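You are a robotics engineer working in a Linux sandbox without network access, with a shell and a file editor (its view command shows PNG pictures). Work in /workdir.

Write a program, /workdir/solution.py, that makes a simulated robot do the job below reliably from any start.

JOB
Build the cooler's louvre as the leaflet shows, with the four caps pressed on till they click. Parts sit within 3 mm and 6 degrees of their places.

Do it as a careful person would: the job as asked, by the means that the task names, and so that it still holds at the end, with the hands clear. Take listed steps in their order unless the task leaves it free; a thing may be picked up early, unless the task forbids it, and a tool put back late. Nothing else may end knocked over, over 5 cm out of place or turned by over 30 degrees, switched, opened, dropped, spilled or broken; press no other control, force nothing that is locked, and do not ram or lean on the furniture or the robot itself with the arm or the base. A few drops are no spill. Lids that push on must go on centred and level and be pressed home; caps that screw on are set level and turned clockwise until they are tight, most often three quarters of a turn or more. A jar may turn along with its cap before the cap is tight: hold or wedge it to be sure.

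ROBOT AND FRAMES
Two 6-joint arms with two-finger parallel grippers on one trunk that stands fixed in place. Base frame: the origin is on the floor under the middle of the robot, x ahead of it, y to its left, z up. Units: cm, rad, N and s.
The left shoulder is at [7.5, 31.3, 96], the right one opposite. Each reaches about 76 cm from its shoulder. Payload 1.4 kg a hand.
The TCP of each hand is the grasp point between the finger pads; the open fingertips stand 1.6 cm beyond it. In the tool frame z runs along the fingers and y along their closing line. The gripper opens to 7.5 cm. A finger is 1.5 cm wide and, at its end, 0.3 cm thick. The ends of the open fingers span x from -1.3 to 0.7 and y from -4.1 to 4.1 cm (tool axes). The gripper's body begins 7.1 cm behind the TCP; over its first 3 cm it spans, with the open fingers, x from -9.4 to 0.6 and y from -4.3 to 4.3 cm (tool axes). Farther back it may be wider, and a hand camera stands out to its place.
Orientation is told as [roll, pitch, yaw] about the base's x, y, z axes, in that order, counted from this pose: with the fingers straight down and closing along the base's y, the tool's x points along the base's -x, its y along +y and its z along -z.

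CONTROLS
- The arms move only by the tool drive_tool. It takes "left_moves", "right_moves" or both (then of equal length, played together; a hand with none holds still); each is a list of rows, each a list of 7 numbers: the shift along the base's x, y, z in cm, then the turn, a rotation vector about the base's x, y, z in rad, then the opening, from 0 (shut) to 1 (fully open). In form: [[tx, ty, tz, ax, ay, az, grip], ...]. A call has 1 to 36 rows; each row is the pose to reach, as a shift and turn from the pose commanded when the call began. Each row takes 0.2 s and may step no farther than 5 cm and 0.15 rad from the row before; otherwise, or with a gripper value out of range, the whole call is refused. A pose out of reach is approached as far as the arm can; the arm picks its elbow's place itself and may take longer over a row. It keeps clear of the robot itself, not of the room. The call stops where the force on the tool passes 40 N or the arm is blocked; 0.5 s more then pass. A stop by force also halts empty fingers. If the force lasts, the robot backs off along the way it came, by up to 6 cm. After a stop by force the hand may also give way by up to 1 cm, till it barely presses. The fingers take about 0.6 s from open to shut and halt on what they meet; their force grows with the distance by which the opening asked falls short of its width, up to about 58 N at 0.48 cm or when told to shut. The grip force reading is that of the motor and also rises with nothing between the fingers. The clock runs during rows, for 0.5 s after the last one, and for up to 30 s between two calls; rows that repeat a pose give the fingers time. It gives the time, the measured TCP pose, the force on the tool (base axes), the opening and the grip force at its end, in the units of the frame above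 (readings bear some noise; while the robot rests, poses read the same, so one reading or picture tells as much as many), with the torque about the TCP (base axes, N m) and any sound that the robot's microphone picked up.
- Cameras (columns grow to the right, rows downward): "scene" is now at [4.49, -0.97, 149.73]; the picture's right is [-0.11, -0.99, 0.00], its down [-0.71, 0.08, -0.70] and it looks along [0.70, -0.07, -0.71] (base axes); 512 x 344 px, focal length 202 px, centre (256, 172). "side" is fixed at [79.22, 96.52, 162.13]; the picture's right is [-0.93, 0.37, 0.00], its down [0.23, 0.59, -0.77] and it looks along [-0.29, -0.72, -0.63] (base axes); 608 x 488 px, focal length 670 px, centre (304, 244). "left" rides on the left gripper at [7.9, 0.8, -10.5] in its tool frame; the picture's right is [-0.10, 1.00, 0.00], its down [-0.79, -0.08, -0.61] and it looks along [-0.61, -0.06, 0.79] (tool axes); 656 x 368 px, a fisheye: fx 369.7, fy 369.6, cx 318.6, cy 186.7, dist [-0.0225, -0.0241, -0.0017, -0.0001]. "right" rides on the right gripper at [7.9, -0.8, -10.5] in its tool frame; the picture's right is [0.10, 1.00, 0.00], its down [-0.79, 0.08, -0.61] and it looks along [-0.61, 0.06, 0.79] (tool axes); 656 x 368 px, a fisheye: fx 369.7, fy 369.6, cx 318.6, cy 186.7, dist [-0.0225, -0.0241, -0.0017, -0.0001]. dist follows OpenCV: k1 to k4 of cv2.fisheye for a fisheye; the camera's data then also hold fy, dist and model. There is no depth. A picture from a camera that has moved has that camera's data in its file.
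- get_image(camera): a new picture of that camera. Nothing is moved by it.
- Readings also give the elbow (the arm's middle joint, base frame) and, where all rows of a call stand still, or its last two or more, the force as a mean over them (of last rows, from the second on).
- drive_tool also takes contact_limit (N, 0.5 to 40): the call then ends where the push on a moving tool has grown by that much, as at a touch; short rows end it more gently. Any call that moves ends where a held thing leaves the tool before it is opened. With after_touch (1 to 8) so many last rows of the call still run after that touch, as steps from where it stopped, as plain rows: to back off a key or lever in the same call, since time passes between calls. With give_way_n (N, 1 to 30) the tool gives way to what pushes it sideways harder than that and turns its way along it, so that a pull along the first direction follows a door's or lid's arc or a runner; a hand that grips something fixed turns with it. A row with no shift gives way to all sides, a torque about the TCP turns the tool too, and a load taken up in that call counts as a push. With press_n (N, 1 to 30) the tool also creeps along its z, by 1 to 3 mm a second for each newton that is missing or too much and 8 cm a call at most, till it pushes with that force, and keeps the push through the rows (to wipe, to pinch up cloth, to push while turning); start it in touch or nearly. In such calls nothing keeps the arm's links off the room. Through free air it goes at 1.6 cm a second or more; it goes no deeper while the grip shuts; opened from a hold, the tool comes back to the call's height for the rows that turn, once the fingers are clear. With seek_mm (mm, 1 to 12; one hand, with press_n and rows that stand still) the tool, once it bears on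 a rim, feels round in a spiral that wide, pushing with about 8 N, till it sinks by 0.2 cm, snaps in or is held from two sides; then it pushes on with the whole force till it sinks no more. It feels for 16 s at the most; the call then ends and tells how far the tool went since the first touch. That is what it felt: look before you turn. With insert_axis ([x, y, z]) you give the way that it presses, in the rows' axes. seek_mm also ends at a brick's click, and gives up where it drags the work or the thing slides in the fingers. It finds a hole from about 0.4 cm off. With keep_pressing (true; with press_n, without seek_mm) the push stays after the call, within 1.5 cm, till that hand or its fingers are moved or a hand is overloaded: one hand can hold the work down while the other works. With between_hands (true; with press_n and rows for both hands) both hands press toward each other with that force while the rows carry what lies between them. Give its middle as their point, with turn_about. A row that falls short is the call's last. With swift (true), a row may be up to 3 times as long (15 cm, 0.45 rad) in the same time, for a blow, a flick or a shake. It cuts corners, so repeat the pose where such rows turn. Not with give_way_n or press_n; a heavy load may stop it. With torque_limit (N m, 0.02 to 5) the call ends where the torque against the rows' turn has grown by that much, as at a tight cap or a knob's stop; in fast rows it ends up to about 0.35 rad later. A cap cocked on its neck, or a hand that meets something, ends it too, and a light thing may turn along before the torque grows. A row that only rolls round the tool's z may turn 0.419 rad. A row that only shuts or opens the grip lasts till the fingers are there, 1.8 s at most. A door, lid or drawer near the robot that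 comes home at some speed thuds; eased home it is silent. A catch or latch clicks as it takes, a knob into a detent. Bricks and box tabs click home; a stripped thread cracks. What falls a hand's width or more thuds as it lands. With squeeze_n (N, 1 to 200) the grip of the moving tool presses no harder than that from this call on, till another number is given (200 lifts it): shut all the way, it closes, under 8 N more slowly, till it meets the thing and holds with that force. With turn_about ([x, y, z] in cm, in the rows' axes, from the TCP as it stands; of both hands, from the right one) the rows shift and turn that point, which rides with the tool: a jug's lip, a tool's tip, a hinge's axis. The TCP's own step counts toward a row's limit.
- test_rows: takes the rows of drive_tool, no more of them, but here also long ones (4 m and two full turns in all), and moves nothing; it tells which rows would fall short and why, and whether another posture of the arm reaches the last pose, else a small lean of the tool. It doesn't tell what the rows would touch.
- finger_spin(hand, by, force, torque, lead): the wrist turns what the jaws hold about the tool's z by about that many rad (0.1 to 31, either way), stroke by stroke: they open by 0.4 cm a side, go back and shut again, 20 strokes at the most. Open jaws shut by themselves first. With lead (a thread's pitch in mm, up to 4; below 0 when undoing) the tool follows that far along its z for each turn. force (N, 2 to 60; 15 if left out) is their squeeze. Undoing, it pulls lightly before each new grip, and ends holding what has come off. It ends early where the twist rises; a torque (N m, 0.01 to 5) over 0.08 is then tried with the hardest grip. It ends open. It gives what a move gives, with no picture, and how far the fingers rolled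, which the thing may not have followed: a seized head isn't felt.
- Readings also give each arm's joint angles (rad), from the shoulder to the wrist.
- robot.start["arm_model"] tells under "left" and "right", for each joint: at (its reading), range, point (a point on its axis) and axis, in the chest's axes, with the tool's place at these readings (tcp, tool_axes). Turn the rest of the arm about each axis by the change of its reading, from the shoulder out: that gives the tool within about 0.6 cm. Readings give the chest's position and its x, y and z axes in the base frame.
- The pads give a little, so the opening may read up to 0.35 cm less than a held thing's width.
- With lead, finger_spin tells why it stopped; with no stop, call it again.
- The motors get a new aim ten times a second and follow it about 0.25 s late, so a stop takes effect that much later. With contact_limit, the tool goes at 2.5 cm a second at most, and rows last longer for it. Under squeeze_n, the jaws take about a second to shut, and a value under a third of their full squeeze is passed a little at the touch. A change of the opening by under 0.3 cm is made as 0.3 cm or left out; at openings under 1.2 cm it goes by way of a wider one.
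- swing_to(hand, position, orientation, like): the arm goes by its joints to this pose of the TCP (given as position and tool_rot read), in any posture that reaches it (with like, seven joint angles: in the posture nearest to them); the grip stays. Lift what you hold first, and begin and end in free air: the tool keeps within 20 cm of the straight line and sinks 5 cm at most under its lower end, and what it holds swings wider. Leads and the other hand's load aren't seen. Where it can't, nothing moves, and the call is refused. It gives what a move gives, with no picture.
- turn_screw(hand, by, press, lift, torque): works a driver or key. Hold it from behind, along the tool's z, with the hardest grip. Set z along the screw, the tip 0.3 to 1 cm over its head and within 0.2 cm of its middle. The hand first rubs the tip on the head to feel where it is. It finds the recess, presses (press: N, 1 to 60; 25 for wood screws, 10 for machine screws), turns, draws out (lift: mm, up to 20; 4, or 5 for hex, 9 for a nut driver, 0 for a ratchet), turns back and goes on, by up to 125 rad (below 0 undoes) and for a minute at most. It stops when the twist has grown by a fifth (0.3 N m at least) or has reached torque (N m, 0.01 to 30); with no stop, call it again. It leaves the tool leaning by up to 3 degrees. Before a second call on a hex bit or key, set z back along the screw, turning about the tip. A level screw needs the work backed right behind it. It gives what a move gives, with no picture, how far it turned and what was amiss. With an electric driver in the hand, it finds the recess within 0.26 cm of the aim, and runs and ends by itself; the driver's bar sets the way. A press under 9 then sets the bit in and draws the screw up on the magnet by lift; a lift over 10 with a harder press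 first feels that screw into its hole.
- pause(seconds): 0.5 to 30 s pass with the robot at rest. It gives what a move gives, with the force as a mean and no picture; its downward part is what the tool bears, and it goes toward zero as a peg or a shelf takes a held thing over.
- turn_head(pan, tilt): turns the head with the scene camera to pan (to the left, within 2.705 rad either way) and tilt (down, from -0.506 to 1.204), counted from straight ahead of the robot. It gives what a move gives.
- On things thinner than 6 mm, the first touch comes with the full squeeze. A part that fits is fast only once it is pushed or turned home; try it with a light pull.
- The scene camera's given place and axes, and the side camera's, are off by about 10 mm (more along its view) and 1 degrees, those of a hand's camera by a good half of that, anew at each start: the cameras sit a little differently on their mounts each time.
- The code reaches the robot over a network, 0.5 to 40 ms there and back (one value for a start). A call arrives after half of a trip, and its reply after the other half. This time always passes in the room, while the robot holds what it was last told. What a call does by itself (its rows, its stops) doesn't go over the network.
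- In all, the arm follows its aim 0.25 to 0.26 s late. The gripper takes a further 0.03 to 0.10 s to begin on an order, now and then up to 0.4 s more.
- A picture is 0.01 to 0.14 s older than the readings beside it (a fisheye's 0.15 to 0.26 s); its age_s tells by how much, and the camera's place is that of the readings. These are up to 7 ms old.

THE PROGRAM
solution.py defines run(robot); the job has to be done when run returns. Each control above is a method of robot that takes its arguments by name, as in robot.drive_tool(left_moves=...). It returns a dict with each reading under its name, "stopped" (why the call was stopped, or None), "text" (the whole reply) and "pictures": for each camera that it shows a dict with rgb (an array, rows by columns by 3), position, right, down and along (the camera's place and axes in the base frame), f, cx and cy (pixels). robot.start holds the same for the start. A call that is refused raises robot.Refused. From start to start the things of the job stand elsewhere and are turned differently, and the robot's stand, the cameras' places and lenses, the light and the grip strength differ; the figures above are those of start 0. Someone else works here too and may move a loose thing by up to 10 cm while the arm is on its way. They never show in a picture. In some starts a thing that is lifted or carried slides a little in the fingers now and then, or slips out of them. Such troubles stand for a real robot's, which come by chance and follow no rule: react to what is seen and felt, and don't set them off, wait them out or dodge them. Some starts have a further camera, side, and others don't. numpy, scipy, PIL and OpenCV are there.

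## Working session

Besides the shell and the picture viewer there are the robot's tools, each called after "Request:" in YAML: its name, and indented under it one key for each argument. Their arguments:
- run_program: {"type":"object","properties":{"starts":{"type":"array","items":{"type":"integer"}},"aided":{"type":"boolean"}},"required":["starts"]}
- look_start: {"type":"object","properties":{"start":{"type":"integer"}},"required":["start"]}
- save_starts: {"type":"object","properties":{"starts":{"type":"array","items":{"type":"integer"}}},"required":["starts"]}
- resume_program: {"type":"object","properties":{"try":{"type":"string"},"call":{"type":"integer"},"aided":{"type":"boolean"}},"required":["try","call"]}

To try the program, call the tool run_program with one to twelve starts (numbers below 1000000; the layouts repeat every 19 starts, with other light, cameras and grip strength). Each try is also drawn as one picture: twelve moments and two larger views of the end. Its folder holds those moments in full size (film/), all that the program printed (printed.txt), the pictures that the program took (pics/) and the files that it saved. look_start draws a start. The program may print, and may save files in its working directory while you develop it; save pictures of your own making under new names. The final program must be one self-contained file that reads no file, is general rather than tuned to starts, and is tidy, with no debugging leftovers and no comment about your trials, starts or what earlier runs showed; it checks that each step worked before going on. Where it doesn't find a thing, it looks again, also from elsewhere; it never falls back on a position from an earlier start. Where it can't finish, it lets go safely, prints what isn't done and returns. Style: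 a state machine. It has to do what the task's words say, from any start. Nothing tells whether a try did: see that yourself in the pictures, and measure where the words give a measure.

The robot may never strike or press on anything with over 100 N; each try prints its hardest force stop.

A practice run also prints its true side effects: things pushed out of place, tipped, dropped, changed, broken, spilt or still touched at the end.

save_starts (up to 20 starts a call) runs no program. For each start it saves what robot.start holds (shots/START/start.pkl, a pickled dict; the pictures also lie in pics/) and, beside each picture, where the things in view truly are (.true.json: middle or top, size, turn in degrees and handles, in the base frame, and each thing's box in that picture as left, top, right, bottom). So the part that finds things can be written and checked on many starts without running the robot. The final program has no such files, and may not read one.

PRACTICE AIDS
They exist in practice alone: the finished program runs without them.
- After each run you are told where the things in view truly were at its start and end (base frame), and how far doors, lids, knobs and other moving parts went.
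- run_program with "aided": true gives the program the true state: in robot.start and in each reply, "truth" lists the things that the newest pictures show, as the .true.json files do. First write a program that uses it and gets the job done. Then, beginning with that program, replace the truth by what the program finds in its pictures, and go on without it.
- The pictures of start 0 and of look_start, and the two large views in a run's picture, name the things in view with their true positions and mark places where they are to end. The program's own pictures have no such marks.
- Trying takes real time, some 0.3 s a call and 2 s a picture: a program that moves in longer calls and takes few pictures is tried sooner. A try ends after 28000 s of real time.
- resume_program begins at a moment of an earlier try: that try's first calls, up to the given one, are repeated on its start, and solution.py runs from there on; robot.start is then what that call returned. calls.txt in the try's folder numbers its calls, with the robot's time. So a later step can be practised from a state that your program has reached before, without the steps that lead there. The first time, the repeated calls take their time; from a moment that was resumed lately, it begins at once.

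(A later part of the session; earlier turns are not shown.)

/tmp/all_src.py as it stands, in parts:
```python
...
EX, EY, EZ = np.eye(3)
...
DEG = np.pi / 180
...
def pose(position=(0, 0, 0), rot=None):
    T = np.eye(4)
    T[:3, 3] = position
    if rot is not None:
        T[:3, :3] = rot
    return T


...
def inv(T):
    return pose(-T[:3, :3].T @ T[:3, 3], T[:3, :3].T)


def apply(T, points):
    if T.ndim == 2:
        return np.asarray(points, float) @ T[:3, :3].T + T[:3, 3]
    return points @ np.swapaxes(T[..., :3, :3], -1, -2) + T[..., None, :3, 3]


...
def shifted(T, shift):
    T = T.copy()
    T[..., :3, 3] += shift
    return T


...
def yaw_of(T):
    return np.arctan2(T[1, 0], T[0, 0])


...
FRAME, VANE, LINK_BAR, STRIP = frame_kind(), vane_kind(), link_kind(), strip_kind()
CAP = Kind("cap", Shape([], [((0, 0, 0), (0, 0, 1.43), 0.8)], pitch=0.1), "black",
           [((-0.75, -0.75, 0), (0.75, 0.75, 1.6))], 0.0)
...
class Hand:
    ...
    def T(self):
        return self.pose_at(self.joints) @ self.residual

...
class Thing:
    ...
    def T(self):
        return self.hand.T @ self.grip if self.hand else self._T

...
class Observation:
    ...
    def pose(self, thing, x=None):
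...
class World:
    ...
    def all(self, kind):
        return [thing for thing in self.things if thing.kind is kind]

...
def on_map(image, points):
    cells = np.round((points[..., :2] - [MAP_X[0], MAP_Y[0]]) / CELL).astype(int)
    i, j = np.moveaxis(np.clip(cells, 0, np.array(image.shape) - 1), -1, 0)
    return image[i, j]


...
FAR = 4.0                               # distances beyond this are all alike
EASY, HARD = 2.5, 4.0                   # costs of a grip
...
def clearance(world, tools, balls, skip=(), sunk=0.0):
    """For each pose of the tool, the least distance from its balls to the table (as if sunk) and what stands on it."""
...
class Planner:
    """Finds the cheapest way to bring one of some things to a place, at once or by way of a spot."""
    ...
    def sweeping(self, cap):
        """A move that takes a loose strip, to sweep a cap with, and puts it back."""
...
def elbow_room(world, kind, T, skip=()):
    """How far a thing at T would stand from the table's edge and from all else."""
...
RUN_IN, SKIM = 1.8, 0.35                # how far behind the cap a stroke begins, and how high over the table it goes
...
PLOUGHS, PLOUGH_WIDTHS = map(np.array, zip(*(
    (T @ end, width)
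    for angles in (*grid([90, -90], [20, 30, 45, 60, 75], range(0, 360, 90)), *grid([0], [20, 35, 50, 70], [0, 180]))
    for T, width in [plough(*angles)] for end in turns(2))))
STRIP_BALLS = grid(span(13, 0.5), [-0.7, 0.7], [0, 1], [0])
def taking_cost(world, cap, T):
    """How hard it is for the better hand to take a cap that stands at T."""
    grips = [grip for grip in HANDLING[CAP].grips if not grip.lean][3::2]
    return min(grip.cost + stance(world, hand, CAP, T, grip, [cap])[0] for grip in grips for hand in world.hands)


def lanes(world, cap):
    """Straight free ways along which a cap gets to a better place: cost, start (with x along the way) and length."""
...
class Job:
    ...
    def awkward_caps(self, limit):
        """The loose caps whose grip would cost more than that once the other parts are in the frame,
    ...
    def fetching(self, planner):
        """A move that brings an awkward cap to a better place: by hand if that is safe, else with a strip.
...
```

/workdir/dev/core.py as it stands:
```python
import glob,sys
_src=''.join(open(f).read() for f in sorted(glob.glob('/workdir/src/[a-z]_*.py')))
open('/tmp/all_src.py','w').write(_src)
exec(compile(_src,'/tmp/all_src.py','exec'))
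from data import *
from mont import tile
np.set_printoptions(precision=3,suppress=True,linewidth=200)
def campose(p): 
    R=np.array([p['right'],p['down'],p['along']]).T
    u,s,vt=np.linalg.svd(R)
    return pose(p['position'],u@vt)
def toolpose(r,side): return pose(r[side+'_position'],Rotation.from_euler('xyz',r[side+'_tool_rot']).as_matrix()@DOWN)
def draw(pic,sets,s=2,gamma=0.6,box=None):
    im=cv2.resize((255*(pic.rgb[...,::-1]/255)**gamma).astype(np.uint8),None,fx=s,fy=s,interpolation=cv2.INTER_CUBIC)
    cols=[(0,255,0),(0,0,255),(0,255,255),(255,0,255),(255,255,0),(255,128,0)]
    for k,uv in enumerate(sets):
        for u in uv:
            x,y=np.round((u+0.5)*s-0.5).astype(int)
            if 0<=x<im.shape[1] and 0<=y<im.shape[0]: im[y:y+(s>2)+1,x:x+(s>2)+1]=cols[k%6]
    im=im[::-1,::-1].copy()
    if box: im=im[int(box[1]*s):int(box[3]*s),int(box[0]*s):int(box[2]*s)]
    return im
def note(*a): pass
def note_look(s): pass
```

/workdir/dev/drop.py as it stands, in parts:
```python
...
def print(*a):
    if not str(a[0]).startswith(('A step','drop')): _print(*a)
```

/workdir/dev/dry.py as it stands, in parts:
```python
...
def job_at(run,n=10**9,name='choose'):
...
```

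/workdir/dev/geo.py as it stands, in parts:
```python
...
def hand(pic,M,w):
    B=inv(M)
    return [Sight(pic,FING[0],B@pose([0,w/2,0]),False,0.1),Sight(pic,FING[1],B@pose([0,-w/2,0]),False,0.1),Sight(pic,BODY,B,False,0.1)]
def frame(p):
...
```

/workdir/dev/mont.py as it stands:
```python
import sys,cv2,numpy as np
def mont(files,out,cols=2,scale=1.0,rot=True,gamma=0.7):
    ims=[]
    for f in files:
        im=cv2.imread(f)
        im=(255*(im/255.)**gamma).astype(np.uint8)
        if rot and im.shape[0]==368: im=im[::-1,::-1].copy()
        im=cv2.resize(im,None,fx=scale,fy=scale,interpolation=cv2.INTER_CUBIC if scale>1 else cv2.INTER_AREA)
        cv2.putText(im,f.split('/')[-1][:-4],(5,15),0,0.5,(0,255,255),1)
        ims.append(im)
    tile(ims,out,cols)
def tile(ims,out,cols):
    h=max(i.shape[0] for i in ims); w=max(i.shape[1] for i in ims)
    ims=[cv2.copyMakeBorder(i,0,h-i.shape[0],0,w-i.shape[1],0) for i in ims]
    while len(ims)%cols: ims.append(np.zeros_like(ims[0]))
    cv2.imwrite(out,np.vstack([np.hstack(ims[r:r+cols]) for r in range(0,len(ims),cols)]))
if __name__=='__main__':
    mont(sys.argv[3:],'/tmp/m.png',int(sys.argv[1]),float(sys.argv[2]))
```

```bash
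cd /workdir/dev && cat > t88.py <<'E'
from dry import *
import core
core.note=lambda *a:None
def why(J,cap):
    W=J.world; t0=time.time()
    print('cap in frame',apply(inv(W.frame.T),cap.T[:3,3]),'room',elbow_room(W,CAP,cap.T,[cap]),'leaf',on_map(W.bench.leaflet,cap.T[:3,3]),'inside',on_map(W.bench.inside,cap.T[:3,3]),'cost',taking_cost(W,cap,cap.T))
    ways=lanes(W,cap); print(' lanes',[(round(c,1),round(yaw_of(l)/DEG),n) for c,l,n in ways])
    for c,lane,length in ways:
        steps=np.linspace(-RUN_IN,length,int(length/1.5)+3); strips=np.array([lane@pose(s*EX) for s in steps])[:,None]@PLOUGHS
        free=clearance(W,strips,STRIP_BALLS,[W.all(STRIP)[0],cap],FAR).min(0); print('  free',np.sort(free)[::-8][:10].round(2))
    m=Planner(W,[]).sweeping(cap); print(' move',m and (m.hand.side,m.cost,m.stroke.length),round(time.time()-t0,1))
if __name__=='__main__':
  for run,n in (('055_start216',110),('053_start1014',33),('040_start197',33)):
    J=job_at(run,n); J.move=None; cap=min(J.world.all(CAP),key=lambda c:np.linalg.norm(c.T[:2,3]-[65,-14])); why(J,cap)
  J=job_at('055_start210',81); J.move=None; cap=min(J.world.all(CAP),key=lambda c:np.linalg.norm(c.T[:2,3]-[66,2.5])); T=cap.T
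  for d in ((0,0),(0.3,-2.1),(0,-2.1),(0.3,-2.5),(0.3,-3)):
    cap.T=shifted(T,[*d,0]); why(J,cap); print([(round(c,2),t.T[:2,3]) for c,t in J.awkward_caps(EASY)],[(round(c,2),t.T[:2,3]) for c,t in J.awkward_caps(HARD)]); m=J.fetching(Planner(J.world,[])); print(' fetch',m and (m.thing.kind.name,m.cost))
E
python3 t88.py
```

```text
cap in frame [10.712 10.583 -0.6  ] room -0.015121586143305166 leaf 13.600000000000001 inside 32.0624390837628 cost inf
 lanes [(np.float64(2.0), -64, np.float64(6.0)), (np.float64(2.1), -79, np.float64(7.5)), (np.float64(2.1), -94, np.float64(7.5)), (np.float64(2.2), -64, np.float64(4.5)), (np.float64(2.2), -79, np.float64(6.0)), (np.float64(2.2), -49, np.float64(4.5)), (np.float64(2.2), -49, np.float64(6.0)), (np.float64(2.7), -34, np.float64(6.0)), (np.float64(3.0), -19, np.float64(6.0)), (np.float64(3.3), -34, np.float64(7.5)), (np.float64(3.6), -94, np.float64(6.0)), (np.float64(3.8), 41, np.float64(6.0)), (np.float64(3.9), -4, np.float64(6.0)), (np.float64(3.9), 56, np.float64(6.0))]
  free [-0.46 -0.48 -0.5  -0.59 -0.62 -0.67 -0.68 -0.68 -0.69 -0.7 ]
  free [-0.36 -0.38 -0.45 -0.49 -0.52 -0.54 -0.63 -0.67 -0.68 -0.69]
  free [ 0.13  0.08  0.08  0.07 -0.11 -0.2  -0.33 -0.52 -0.59 -0.69]
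  free [-0.46 -0.48 -0.5  -0.59 -0.62 -0.66 -0.67 -0.69 -0.69 -0.7 ]
  free [-0.36 -0.38 -0.45 -0.49 -0.52 -0.54 -0.63 -0.68 -0.69 -0.69]
  free [-0.55 -0.62 -0.63 -0.66 -0.67 -0.67 -0.68 -0.68 -0.69 -0.69]
  free [-0.55 -0.62 -0.63 -0.67 -0.67 -0.68 -0.68 -0.69 -0.7  -0.7 ]
  free [-0.56 -0.62 -0.66 -0.67 -0.67 -0.68 -0.68 -0.68 -0.69 -0.69]
  free [-0.45 -0.5  -0.64 -0.66 -0.67 -0.68 -0.68 -0.68 -0.69 -0.69]
  free [-0.54 -0.64 -0.66 -0.67 -0.68 -0.68 -0.69 -0.69 -0.7  -0.7 ]
  free [ 0.13  0.08  0.08  0.07 -0.11 -0.18 -0.33 -0.52 -0.59 -0.69]
  free [-0.46 -0.49 -0.5  -0.6  -0.62 -0.63 -0.65 -0.67 -0.68 -0.68]
  free [-0.46 -0.46 -0.48 -0.48 -0.49 -0.49 -0.49 -0.5  -0.5  -0.5 ]
  free [-0.38 -0.46 -0.48 -0.49 -0.49 -0.5  -0.5  -0.54 -0.67 -0.67]
 move None 20.2
cap in frame [10.357 10.812 -0.6  ] room 0.2145354554293526 leaf 13.200000000000001 inside 32.800000000000004 cost inf
 lanes [(np.float64(2.1), -79, np.float64(7.5)), (np.float64(2.1), -94, np.float64(7.5)), (np.float64(2.1), -79, np.float64(6.0)), (np.float64(2.1), -64, np.float64(4.5)), (np.float64(2.2), -64, np.float64(6.0)), (np.float64(2.2), -49, np.float64(6.0)), (np.float64(2.4), -49, np.float64(7.5)), (np.float64(3.2), -19, np.float64(6.0)), (np.float64(3.3), -34, np.float64(6.0)), (np.float64(3.4), 41, np.float64(4.5)), (np.float64(3.5), -34, np.float64(7.5)), (np.float64(3.6), -4, np.float64(4.5)), (np.float64(3.6), 11, np.float64(4.5)), (np.float64(3.7), 41, np.float64(6.0)), (np.float64(3.7), 56, np.float64(4.5)), (np.float64(3.8), 56, np.float64(6.0)), (np.float64(3.9), 26, np.float64(4.5))]
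  free [-0.36 -0.38 -0.42 -0.46 -0.48 -0.49 -0.52 -0.67 -0.68 -0.7 ]
  free [ 0.35  0.31  0.31  0.2   0.16  0.05 -0.17 -0.54 -0.58 -0.61]
  free [-0.36 -0.38 -0.42 -0.46 -0.48 -0.49 -0.52 -0.68 -0.69 -0.7 ]
  free [-0.38 -0.46 -0.48 -0.49 -0.54 -0.64 -0.67 -0.69 -0.69 -0.7 ]
  free [-0.38 -0.46 -0.48 -0.49 -0.54 -0.64 -0.67 -0.69 -0.69 -0.7 ]
  free [-0.48 -0.54 -0.62 -0.63 -0.65 -0.66 -0.68 -0.69 -0.69 -0.7 ]
  free [-0.48 -0.54 -0.62 -0.62 -0.65 -0.67 -0.69 -0.69 -0.69 -0.7 ]
  free [-0.38 -0.52 -0.65 -0.66 -0.67 -0.68 -0.68 -0.69 -0.69 -0.7 ]
  free [-0.54 -0.61 -0.64 -0.66 -0.68 -0.68 -0.69 -0.69 -0.7  -0.7 ]
  free [-0.48 -0.54 -0.61 -0.63 -0.65 -0.66 -0.68 -0.69 -0.69 -0.69]
  free [-0.54 -0.63 -0.64 -0.66 -0.68 -0.69 -0.69 -0.69 -0.7  -0.7 ]
  free [-0.41 -0.41 -0.41 -0.41 -0.43 -0.46 -0.47 -0.47 -0.47 -0.47]
  free [-0.38 -0.52 -0.52 -0.56 -0.65 -0.66 -0.68 -0.69 -0.7  -0.7 ]
  free [-0.48 -0.54 -0.61 -0.62 -0.63 -0.65 -0.67 -0.69 -0.69 -0.69]
  free [-0.38 -0.45 -0.46 -0.49 -0.49 -0.5  -0.53 -0.54 -0.61 -0.68]
  free [-0.38 -0.46 -0.48 -0.49 -0.5  -0.51 -0.53 -0.61 -0.66 -0.69]
  free [-0.54 -0.61 -0.64 -0.65 -0.67 -0.68 -0.69 -0.69 -0.69 -0.7 ]
 move ('right', np.float64(9.109133772147935), np.float64(7.5)) 21.7
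cap in frame [10.356 10.821 -0.6  ] room 0.2234430067653257 leaf 13.200000000000001 inside 32.42221460665511 cost inf
 lanes [(np.float64(2.1), -79, np.float64(7.5)), (np.float64(2.1), -79, np.float64(6.0)), (np.float64(2.1), -94, np.float64(7.5)), (np.float64(2.1), -64, np.float64(4.5)), (np.float64(2.2), -64, np.float64(6.0)), (np.float64(2.2), -49, np.float64(6.0)), (np.float64(2.4), -49, np.float64(7.5)), (np.float64(3.2), -19, np.float64(6.0)), (np.float64(3.2), -34, np.float64(6.0)), (np.float64(3.3), 41, np.float64(4.5)), (np.float64(3.5), -34, np.float64(7.5)), (np.float64(3.6), 11, np.float64(4.5)), (np.float64(3.6), 41, np.float64(6.0)), (np.float64(3.6), -4, np.float64(4.5)), (np.float64(3.7), 56, np.float64(4.5)), (np.float64(3.7), -4, np.float64(3.0)), (np.float64(3.7), 56, np.float64(6.0)), (np.float64(3.8), 11, np.float64(3.0)), (np.float64(3.8), 26, np.float64(4.5))]
  free [-0.38 -0.4  -0.42 -0.46 -0.48 -0.49 -0.52 -0.66 -0.69 -0.7 ]
  free [-0.36 -0.38 -0.42 -0.46 -0.48 -0.49 -0.52 -0.67 -0.69 -0.69]
  free [ 0.36  0.32  0.32  0.2   0.16  0.06 -0.17 -0.53 -0.57 -0.61]
  free [-0.38 -0.46 -0.48 -0.49 -0.54 -0.63 -0.68 -0.68 -0.69 -0.69]
  free [-0.38 -0.46 -0.48 -0.49 -0.54 -0.63 -0.68 -0.68 -0.69 -0.7 ]
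  free [-0.47 -0.54 -0.61 -0.62 -0.64 -0.66 -0.68 -0.69 -0.7  -0.7 ]
  free [-0.47 -0.54 -0.61 -0.62 -0.64 -0.68 -0.68 -0.69 -0.7  -0.7 ]
  free [-0.38 -0.52 -0.65 -0.66 -0.67 -0.67 -0.67 -0.69 -0.69 -0.69]
  free [-0.55 -0.62 -0.65 -0.67 -0.68 -0.69 -0.69 -0.69 -0.69 -0.7 ]
  free [-0.47 -0.54 -0.61 -0.62 -0.64 -0.67 -0.68 -0.69 -0.69 -0.69]
  free [-0.55 -0.62 -0.65 -0.67 -0.68 -0.69 -0.69 -0.69 -0.7  -0.7 ]
  free [-0.38 -0.52 -0.53 -0.55 -0.64 -0.67 -0.67 -0.69 -0.69 -0.69]
  free [-0.47 -0.54 -0.61 -0.62 -0.62 -0.65 -0.66 -0.68 -0.69 -0.69]
  free [-0.42 -0.42 -0.42 -0.42 -0.42 -0.46 -0.46 -0.46 -0.46 -0.46]
  free [-0.38 -0.46 -0.48 -0.49 -0.49 -0.52 -0.53 -0.54 -0.62 -0.67]
  free [-0.42 -0.42 -0.42 -0.42 -0.42 -0.46 -0.48 -0.49 -0.49 -0.5 ]
  free [-0.38 -0.46 -0.48 -0.49 -0.5  -0.52 -0.54 -0.65 -0.69 -0.7 ]
  free [-0.4  -0.52 -0.53 -0.61 -0.65 -0.67 -0.67 -0.68 -0.69 -0.69]
  free [-0.55 -0.62 -0.63 -0.65 -0.67 -0.68 -0.68 -0.69 -0.69 -0.69]
 move ('right', np.float64(9.025735152508133), np.float64(7.5)) 22.9
cap in frame [10.858 11.49  -0.6  ] room 0.8972092253856481 leaf 9.740636529508738 inside 32.75362575349484 cost inf
 lanes [(np.float64(1.9), -68, np.float64(4.5)), (np.float64(1.9), 67, np.float64(4.5)), (np.float64(2.0), 67, np.float64(6.0)), (np.float64(2.0), -68, np.float64(6.0)), (np.float64(2.0), 37, np.float64(4.5)), (np.float64(2.0), -83, np.float64(6.0)), (np.float64(2.0), 52, np.float64(4.5)), (np.float64(2.1), 82, np.float64(7.5)), (np.float64(2.1), 52, np.float64(6.0)), (np.float64(2.2), 82, np.float64(6.0)), (np.float64(2.3), -53, np.float64(6.0)), (np.float64(2.3), -53, np.float64(7.5)), (np.float64(2.4), 22, np.float64(4.5)), (np.float64(2.5), 37, np.float64(6.0)), (np.float64(2.9), 97, np.float64(10.5)), (np.float64(3.0), 97, np.float64(9.0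)), (np.float64(3.0), 7, np.float64(4.5)), (np.float64(3.0), -38, np.float64(6.0)), (np.float64(3.2), 22, np.float64(3.0)), (np.float64(3.3), 7, np.float64(3.0)), (np.float64(3.5), -38, np.float64(7.5)), (np.float64(3.7), -8, np.float64(3.0))]
  free [ 0.1   0.02 -0.05 -0.11 -0.14 -0.32 -0.59 -0.67 -0.69 -3.05]
  free [-0.25 -0.36 -0.38 -0.41 -0.45 -0.48 -0.48 -0.49 -0.5  -0.61]
  free [-0.25 -0.38 -0.41 -0.42 -0.46 -0.48 -0.49 -0.49 -0.52 -0.59]
  free [ 0.1   0.02 -0.05 -0.11 -0.14 -0.32 -0.58 -0.67 -0.69 -3.05]
  free [-0.46 -0.48 -0.49 -0.51 -0.61 -0.65 -0.67 -0.68 -0.68 -0.68]
  free [ 1.03  0.99  0.99  0.87  0.79  0.15 -0.26 -0.49 -0.67 -3.2 ]
  free [-0.38 -0.46 -0.48 -0.49 -0.5  -0.5  -0.53 -0.63 -0.66 -0.68]
  free [ 0.1   0.02 -0.05 -0.11 -0.11 -0.22 -0.47 -0.67 -0.68 -4.08]
  free [-0.38 -0.46 -0.48 -0.49 -0.5  -0.5  -0.53 -0.63 -0.66 -0.68]
  free [ 0.1   0.02 -0.05 -0.11 -0.11 -0.22 -0.47 -0.69 -0.7  -2.91]
  free [-0.38 -0.41 -0.45 -0.48 -0.5  -0.63 -0.66 -0.68 -0.69 -3.62]
  free [-0.38 -0.41 -0.45 -0.48 -0.5  -0.63 -0.67 -0.69 -0.69 -4.08]
  free [-0.48 -0.53 -0.63 -0.64 -0.66 -0.67 -0.68 -0.68 -0.69 -0.69]
  free [-0.46 -0.48 -0.49 -0.51 -0.61 -0.65 -0.67 -0.68 -0.68 -0.69]
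  free [ 1.03  0.99  0.99  0.87  0.79  0.15 -0.26 -0.49 -0.67 -3.79]
  free [ 1.03  0.99  0.99  0.87  0.79  0.15 -0.26 -0.49 -0.67 -3.69]
  free [-0.46 -0.48 -0.49 -0.5  -0.5  -0.64 -0.67 -0.69 -0.69 -0.69]
  free [-0.38 -0.48 -0.49 -0.55 -0.63 -0.66 -0.67 -0.69 -0.69 -2.33]
  free [-0.48 -0.53 -0.63 -0.65 -0.66 -0.67 -0.68 -0.68 -0.69 -0.69]
  free [-0.46 -0.48 -0.49 -0.5  -0.5  -0.6  -0.67 -0.69 -0.69 -0.69]
  free [-0.38 -0.48 -0.49 -0.55 -0.63 -0.66 -0.67 -0.69 -0.7  -3.22]
  free [-0.48 -0.53 -0.63 -0.64 -0.65 -0.66 -0.67 -0.68 -0.68 -0.69]
 move ('right', np.float64(7.532058725504337), np.float64(6.0)) 28.6
[(np.float64(inf), array([65.929,  2.505]))] [(np.float64(inf), array([65.929,  2.505]))]
 fetch ('keeper strip', np.float64(7.532058725504337))
cap in frame [12.979 11.516 -0.6  ] room 0.9229833608728164 leaf 10.031948963187563 inside 32.919295253695815 cost inf
 lanes [(np.float64(1.8), -83, np.float64(4.5)), (np.float64(1.8), -68, np.float64(4.5)), (np.float64(1.9), -53, np.float64(3.0)), (np.float64(2.0), -38, np.float64(4.5)), (np.float64(2.1), -68, np.float64(3.0)), (np.float64(2.1), -53, np.float64(4.5)), (np.float64(2.1), 82, np.float64(7.5)), (np.float64(2.2), 67, np.float64(6.0)), (np.float64(2.3), 52, np.float64(6.0)), (np.float64(2.3), 67, np.float64(7.5)), (np.float64(2.4), -38, np.float64(6.0)), (np.float64(2.5), 52, np.float64(4.5)), (np.float64(2.5), 82, np.float64(6.0)), (np.float64(2.5), 37, np.float64(4.5)), (np.float64(2.6), -23, np.float64(4.5)), (np.float64(3.1), 97, np.float64(12.0)), (np.float64(3.1), 97, np.float64(13.5)), (np.float64(3.1), -83, np.float64(3.0)), (np.float64(3.3), -23, np.float64(6.0)), (np.float64(3.4), 37, np.float64(6.0))]
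  free [ 1.06  1.02  1.02  0.89  0.82  0.3  -0.23 -0.52 -0.69 -2.83]
  free [ 0.1   0.05 -0.04 -0.08 -0.11 -0.29 -0.56 -0.66 -0.7  -2.68]
  free [-0.38 -0.41 -0.45 -0.48 -0.5  -0.62 -0.64 -0.68 -0.7  -2.04]
  free [-0.38 -0.48 -0.49 -0.54 -0.62 -0.62 -0.67 -0.69 -0.7  -0.8 ]
  free [ 0.1   0.05 -0.04 -0.08 -0.12 -0.29 -0.58 -0.66 -0.69 -2.43]
  free [-0.38 -0.41 -0.45 -0.48 -0.5  -0.61 -0.66 -0.68 -0.7  -2.53]
  free [ 0.52  0.46  0.44  0.37  0.26  0.15 -0.2  -0.68 -0.69 -2.4 ]
  free [-0.03 -0.05 -0.12 -0.12 -0.14 -0.18 -0.25 -0.26 -0.36 -0.4 ]
  free [-0.25 -0.36 -0.38 -0.42 -0.46 -0.48 -0.49 -0.5  -0.53 -0.59]
  free [-0.03 -0.05 -0.12 -0.12 -0.15 -0.18 -0.25 -0.26 -0.38 -0.4 ]
  free [-0.38 -0.48 -0.49 -0.54 -0.62 -0.62 -0.67 -0.69 -0.7  -1.79]
  free [-0.25 -0.36 -0.38 -0.42 -0.46 -0.48 -0.49 -0.5  -0.53 -0.59]
  free [ 0.52  0.45  0.43  0.37  0.25  0.15 -0.22 -0.66 -0.68 -0.89]
  free [-0.36 -0.38 -0.38 -0.42 -0.46 -0.48 -0.49 -0.5  -0.53 -0.54]
  free [-0.43 -0.47 -0.49 -0.5  -0.64 -0.65 -0.67 -0.68 -0.69 -0.69]
  free [ 1.06  1.02  1.02  0.89  0.82  0.35 -0.23 -0.52 -0.69 -3.94]
  free [ 1.06  1.02  1.02  0.89  0.82  0.33 -0.23 -0.52 -0.69 -3.94]
  free [ 1.06  1.02  1.02  0.89  0.82  0.17 -0.23 -0.52 -0.69 -2.83]
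  free [-0.43 -0.47 -0.49 -0.5  -0.64 -0.67 -0.67 -0.68 -0.69 -0.7 ]
  free [-0.3  -0.38 -0.38 -0.42 -0.46 -0.48 -0.49 -0.5  -0.53 -0.54]
 move ('right', np.float64(7.2269817238787235), np.float64(4.5)) 26.6
[(np.float64(inf), array([66.229,  0.405]))] [(np.float64(inf), array([66.229,  0.405]))]
 fetch ('keeper strip', np.float64(7.2269817238787235))
cap in frame [12.94  11.219 -0.6  ] room 0.625504951855401 leaf 10.4 inside 32.520762598684556 cost inf
 lanes [(np.float64(1.8), -53, np.float64(3.0)), (np.float64(1.8), -83, np.float64(4.5)), (np.float64(1.8), -68, np.float64(4.5)), (np.float64(2.0), -53, np.float64(4.5)), (np.float64(2.2), 52, np.float64(6.0)), (np.float64(2.2), 82, np.float64(7.5)), (np.float64(2.2), 67, np.float64(6.0)), (np.float64(2.3), -38, np.float64(4.5)), (np.float64(2.3), -38, np.float64(6.0)), (np.float64(2.3), 82, np.float64(9.0)), (np.float64(2.3), 67, np.float64(7.5)), (np.float64(2.3), -68, np.float64(3.0)), (np.float64(2.4), 37, np.float64(4.5)), (np.float64(2.5), -23, np.float64(4.5)), (np.float64(2.5), 52, np.float64(7.5)), (np.float64(3.0), -23, np.float64(6.0)), (np.float64(3.1), 37, np.float64(6.0)), (np.float64(3.3), 22, np.float64(4.5)), (np.float64(3.7), 22, np.float64(3.0)), (np.float64(4.0), 97, np.float64(19.5)), (np.float64(4.4), 97, np.float64(18.0))]
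  free [-0.38 -0.42 -0.49 -0.54 -0.61 -0.66 -0.68 -0.68 -0.69 -1.65]
  free [ 0.76  0.72  0.72  0.6   0.52  0.22 -0.26 -0.53 -0.6  -2.43]
  free [-0.13 -0.18 -0.23 -0.26 -0.29 -0.45 -0.66 -0.67 -0.69 -2.43]
  free [-0.38 -0.42 -0.49 -0.54 -0.6  -0.66 -0.68 -0.69 -0.69 -2.15]
  free [-0.25 -0.36 -0.38 -0.42 -0.46 -0.48 -0.49 -0.5  -0.52 -0.54]
  free [ 0.3   0.24  0.16  0.14 -0.01 -0.04 -0.26 -0.68 -0.69 -2.33]
  free [-0.07 -0.2  -0.22 -0.25 -0.25 -0.29 -0.35 -0.4  -0.41 -0.45]
  free [-0.48 -0.49 -0.5  -0.63 -0.65 -0.66 -0.66 -0.67 -0.68 -0.8 ]
  free [-0.48 -0.49 -0.5  -0.63 -0.65 -0.66 -0.67 -0.68 -0.69 -1.79]
  free [ 0.3   0.24  0.16  0.14  0.01 -0.03 -0.26 -0.65 -0.67 -3.79]
  free [-0.07 -0.2  -0.22 -0.25 -0.25 -0.27 -0.33 -0.38 -0.41 -0.45]
  free [-0.13 -0.18 -0.23 -0.26 -0.29 -0.45 -0.66 -0.68 -0.7  -2.43]
  free [-0.38 -0.41 -0.42 -0.44 -0.46 -0.48 -0.49 -0.49 -0.5  -0.65]
  free [-0.5  -0.59 -0.64 -0.65 -0.67 -0.67 -0.67 -0.68 -0.69 -0.69]
  free [-0.25 -0.36 -0.38 -0.42 -0.46 -0.48 -0.49 -0.5  -0.52 -0.54]
  free [-0.5  -0.59 -0.64 -0.65 -0.67 -0.67 -0.67 -0.68 -0.69 -0.7 ]
  free [-0.38 -0.41 -0.42 -0.44 -0.46 -0.48 -0.49 -0.49 -0.5  -0.65]
  free [-0.38 -0.46 -0.48 -0.48 -0.49 -0.5  -0.53 -0.58 -0.6  -0.62]
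  free [-0.38 -0.46 -0.48 -0.49 -0.5  -0.52 -0.53 -0.58 -0.6  -0.62]
  free [ 0.76  0.72  0.72  0.6   0.52  0.18 -0.26 -0.53 -0.6  -4.47]
  free [ 0.76  0.72  0.72  0.6   0.52  0.2  -0.26 -0.53 -0.6  -4.18]
 move ('right', np.float64(7.95922089137538), np.float64(4.5)) 30.4
[(np.float64(inf), array([65.929,  0.405]))] [(np.float64(inf), array([65.929,  0.405]))]
 fetch ('keeper strip', np.float64(7.95922089137538))
cap in frame [13.375 11.465 -0.6  ] room 0.871230165914664 leaf 10.19803902718557 inside 32.887687665751145 cost inf
 lanes [(np.float64(1.8), -53, np.float64(3.0)), (np.float64(1.8), -83, np.float64(4.5)), (np.float64(1.8), -68, np.float64(4.5)), (np.float64(1.9), -68, np.float64(3.0)), (np.float64(2.0), -53, np.float64(4.5)), (np.float64(2.1), -38, np.float64(4.5)), (np.float64(2.2), 82, np.float64(7.5)), (np.float64(2.3), 67, np.float64(7.5)), (np.float64(2.3), -38, np.float64(6.0)), (np.float64(2.3), 52, np.float64(6.0)), (np.float64(2.3), 67, np.float64(6.0)), (np.float64(2.7), 37, np.float64(4.5)), (np.float64(2.8), 52, np.float64(7.5)), (np.float64(2.8), -83, np.float64(3.0)), (np.float64(3.0), -8, np.float64(4.5)), (np.float64(3.0), -23, np.float64(3.0)), (np.float64(3.0), 82, np.float64(6.0)), (np.float64(3.1), -23, np.float64(4.5)), (np.float64(3.3), 97, np.float64(13.5)), (np.float64(3.3), 97, np.float64(12.0)), (np.float64(3.6), 37, np.float64(6.0))]
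  free [-0.38 -0.41 -0.45 -0.49 -0.51 -0.63 -0.67 -0.69 -0.69 -2.  ]
  free [ 1.01  0.96  0.96  0.84  0.77  0.12 -0.26 -0.5  -0.64 -2.68]
  free [ 0.08 -0.01 -0.05 -0.13 -0.16 -0.34 -0.61 -0.63 -0.69 -2.53]
  free [ 0.08 -0.01 -0.05 -0.11 -0.16 -0.34 -0.61 -0.63 -0.69 -2.33]
  free [-0.38 -0.41 -0.45 -0.49 -0.51 -0.64 -0.66 -0.69 -0.69 -2.43]
  free [-0.38 -0.48 -0.49 -0.56 -0.58 -0.63 -0.66 -0.67 -0.68 -0.8 ]
  free [ 0.68  0.53  0.5   0.49  0.4   0.15 -0.17 -0.69 -0.7  -2.  ]
  free [ 0.3   0.22  0.15 -0.01 -0.05 -0.05 -0.11 -0.21 -0.26 -0.32]
  free [-0.38 -0.48 -0.49 -0.56 -0.58 -0.63 -0.66 -0.67 -0.69 -1.65]
  free [-0.16 -0.19 -0.25 -0.28 -0.29 -0.38 -0.4  -0.45 -0.48 -0.5 ]
  free [ 0.3   0.22  0.13  0.01 -0.05 -0.05 -0.11 -0.19 -0.26 -0.3 ]
  free [-0.25 -0.36 -0.38 -0.42 -0.46 -0.48 -0.49 -0.5  -0.53 -0.58]
  free [-0.16 -0.19 -0.25 -0.28 -0.31 -0.36 -0.38 -0.45 -0.48 -0.5 ]
  free [ 1.01  0.96  0.96  0.84  0.77  0.12 -0.26 -0.5  -0.64 -2.68]
  free [-0.46 -0.48 -0.49 -0.5  -0.5  -0.61 -0.63 -0.65 -0.66 -0.67]
  free [-0.45 -0.49 -0.5  -0.52 -0.53 -0.57 -0.61 -0.64 -0.68 -0.69]
  free [ 0.67  0.54  0.5   0.49  0.42  0.15 -0.16 -0.57 -0.67 -0.7 ]
  free [-0.45 -0.49 -0.5  -0.52 -0.53 -0.57 -0.62 -0.67 -0.68 -0.69]
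  free [ 1.01  0.96  0.96  0.84  0.77  0.15 -0.26 -0.5  -0.64 -3.79]
  free [ 1.01  0.96  0.96  0.84  0.77  0.13 -0.26 -0.5  -0.64 -3.79]
  free [-0.25 -0.36 -0.38 -0.42 -0.46 -0.48 -0.49 -0.5  -0.53 -0.58]
 move ('right', np.float64(7.325994985608928), np.float64(4.5)) 27.1
[(np.float64(inf), array([66.229,  0.005]))] [(np.float64(inf), array([66.229,  0.005]))]
 fetch ('keeper strip', np.float64(7.325994985608928))
cap in frame [13.871 11.4   -0.6  ] room 0.806538672216984 leaf 10.376897416858277 inside 32.8609190376654 cost inf
 lanes [(np.float64(1.7), -68, np.float64(3.0)), (np.float64(1.7), -53, np.float64(3.0)), (np.float64(1.7), -83, np.float64(3.0)), (np.float64(2.0), -38, np.float64(4.5)), (np.float64(2.0), -38, np.float64(3.0)), (np.float64(2.1), -23, np.float64(4.5)), (np.float64(2.3), 82, np.float64(9.0)), (np.float64(2.3), 67, np.float64(7.5)), (np.float64(2.4), 82, np.float64(7.5)), (np.float64(2.4), 52, np.float64(6.0)), (np.float64(2.4), 67, np.float64(9.0)), (np.float64(2.6), -23, np.float64(3.0)), (np.float64(2.9), 52, np.float64(7.5)), (np.float64(3.0), 37, np.float64(4.5)), (np.float64(3.1), -8, np.float64(4.5)), (np.float64(3.5), 97, np.float64(13.5)), (np.float64(3.6), 97, np.float64(12.0))]
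  free [ 0.02 -0.02 -0.11 -0.22 -0.26 -0.41 -0.58 -0.66 -0.69 -2.15]
  free [-0.38 -0.41 -0.45 -0.49 -0.51 -0.57 -0.65 -0.66 -0.68 -2.  ]
  free [ 0.94  0.9   0.9   0.78  0.7   0.06 -0.26 -0.52 -0.58 -2.53]
  free [-0.4  -0.48 -0.49 -0.58 -0.62 -0.64 -0.68 -0.68 -0.7  -0.8 ]
  free [-0.4  -0.46 -0.48 -0.49 -0.58 -0.62 -0.64 -0.68 -0.68 -0.7 ]
  free [-0.45 -0.46 -0.48 -0.49 -0.5  -0.57 -0.63 -0.66 -0.67 -0.68]
  free [ 0.63  0.57  0.56  0.47  0.41  0.2  -0.2  -0.66 -0.69 -3.05]
  free [ 0.36  0.25  0.23  0.19  0.16  0.12 -0.   -0.15 -0.24 -0.26]
  free [ 0.62  0.58  0.56  0.47  0.4   0.19 -0.21 -0.65 -0.67 -1.6 ]
  free [ 0.15  0.05 -0.01 -0.06 -0.11 -0.21 -0.22 -0.26 -0.27 -0.36]
  free [ 0.38  0.26  0.24  0.2   0.18  0.13  0.01 -0.26 -0.57 -0.64]
  free [-0.45 -0.46 -0.48 -0.49 -0.5  -0.55 -0.63 -0.66 -0.67 -0.68]
  free [ 0.19  0.09 -0.03 -0.05 -0.11 -0.18 -0.23 -0.25 -0.26 -0.36]
  free [-0.25 -0.29 -0.32 -0.36 -0.39 -0.41 -0.44 -0.46 -0.48 -0.61]
  free [-0.46 -0.48 -0.49 -0.5  -0.5  -0.57 -0.6  -0.62 -0.63 -0.63]
  free [ 0.94  0.9   0.9   0.78  0.7   0.06 -0.26 -0.52 -0.58 -3.69]
  free [ 0.94  0.9   0.9   0.78  0.7   0.06 -0.26 -0.52 -0.58 -3.69]
 move ('right', np.float64(7.3969749643245635), np.float64(3.0)) 25.7
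[(np.float64(inf), array([66.229, -0.495]))] [(np.float64(inf), array([66.229, -0.495]))]
 fetch ('keeper strip', np.float64(7.3969749643245635))
```

```bash
cd /workdir && ls && wc -l src/*.py && cat src/j_sweep.py
```

```text
build.py
dev
keep
pics
runs
shots
solution.py
src
start0
summ.py
   107 src/a_geom.py
   102 src/b_shape.py
   105 src/c_view.py
   151 src/d_fit.py
    65 src/e_kin.py
   108 src/f_parts.py
   274 src/g_hand.py
   230 src/h_world.py
   319 src/i_find.py
   401 src/j_plan.py
    71 src/j_sweep.py
   369 src/k_skills.py
   345 src/l_job.py
  2647 total
# ---------------------------------------------------------------- sweeping a cap to where it can be taken

RUN_IN, SKIM = 1.8, 0.35                # how far behind the cap a stroke begins, and how high over the table it goes


def plough(heading, slope, roll):
    """The pose of a sloping strip whose low end touches a cap at the origin to push it along x, and the width that pushes."""
    rot = about(2, heading * DEG) @ about(1, slope * DEG) @ about(0, roll * DEG)
    edges = grid(np.arange(13, 8, -0.1), [-0.7, 0.7], [0, 1]) @ rot.T
    floor = edges[:, 2].min() - SKIM
    low = edges[edges[:, 2] < floor + 1.5]
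    return pose((-0.8 - low[:, 0].max(), -low[:, 1].mean(), -floor), rot), np.ptp(low[:, 1])


PLOUGHS, PLOUGH_WIDTHS = map(np.array, zip(*(
    (T @ end, width)
    for angles in (*grid([90, -90], [20, 30, 45, 60, 75], range(0, 360, 90)), *grid([0], [20, 35, 50, 70], [0, 180]))
    for T, width in [plough(*angles)] for end in turns(2))))
STRIP_BALLS = grid(span(13, 0.5), [-0.7, 0.7], [0, 1], [0])


def taking_cost(world, cap, T):
    """How hard it is for the better hand to take a cap that stands at T."""
    grips = [grip for grip in HANDLING[CAP].grips if not grip.lean][3::2]
    return min(grip.cost + stance(world, hand, CAP, T, grip, [cap])[0] for grip in grips for hand in world.hands)


def lanes(world, cap):
    """Straight free ways along which a cap gets to a better place: cost, start (with x along the way) and length."""
    found, wanted = [], min(elbow_room(world, CAP, cap.T, [cap]) - 0.15, 1.0)
    for heading in yaw_of(world.frame.T) + np.arange(24) * 15 * DEG:
        start, ways = level(cap.T[:3, 3], heading), []
        for length in np.arange(1.5, 20, 1.5):
            T = shifted(cap.T, length * start[:3, 0])
            if elbow_room(world, CAP, T, [cap]) < wanted or ways and min(ways)[0] < 1.3 + length / 10:
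                break
            ways += [(taking_cost(world, cap, T) + length / 10, length)] * int(length > 2)
        found += [(cost, start, length) for cost, length in sorted(ways)[:2] if cost - length / 10 < EASY + 1]
    return sorted(found, key=lambda lane: lane[0])


class Stroke:
    """A strip, in the pose `plough` on a lane, pushes a cap along it by `length`; `hold` numbers the grip."""

    def __init__(self, cost, cap, lane, length, plough, hold):
        self.cost, self.cap, self.lane, self.length, self.plough, self.hold = cost, cap, lane, length, plough, hold


def best_stroke(world, hand, strip, cap, lanes, holds, costs):
    """The best stroke along one of the lanes, with the tool at one of the poses `holds` in the strip's axes."""
    best, able, balls = None, np.nonzero(np.isfinite(costs))[0], hand_balls(hand, 1.7)
    for cost, lane, length in lanes * bool(len(able)):
        steps = np.linspace(-RUN_IN, length, int(length / 1.5) + 3)
        strips = np.array([lane @ pose(step * EX) for step in steps])[:, None] @ PLOUGHS
        free = clearance(world, strips, STRIP_BALLS, [strip, cap], FAR).min(0)
        tools = strips[:, :, None] @ holds[able]
        joints, room = hand.joints_for(np.array([shifted(tools[k], rise * EZ) for k in (0, -1) for rise in (0, LIFT)]))
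        total = (3 * ramp(room, 4.0, 1.0) ** 2 + 0.3 * (joints[..., 4:] ** 2).sum(-1)).max(0) + cost + costs[able]
        total += np.linalg.norm(tools[0, ..., :3, 3] - cap.T[:3, 3], axis=-1) / 12
        total += (3 / PLOUGH_WIDTHS + 3 * ramp(free, 1.5, 0.3) ** 2)[:, None]
        total[(room.min(0) < 1.0) | (free < 0.3)[:, None]] = np.inf
        for n, k in np.transpose(np.unravel_index(np.argsort(total, axis=None)[:25], total.shape)):
            if total[n, k] >= (best.cost if best else np.inf):
                break
            apart = clearance(world, tools[:, n, k], balls, [strip]).min()
            if apart > 0.8:
                cramped = 3 * ramp(apart, 2.5, 0.8) ** 2
                best = cheapest([best, Stroke(total[n, k] + cramped, cap, lane, length, PLOUGHS[n], able[k])])
    return best
```

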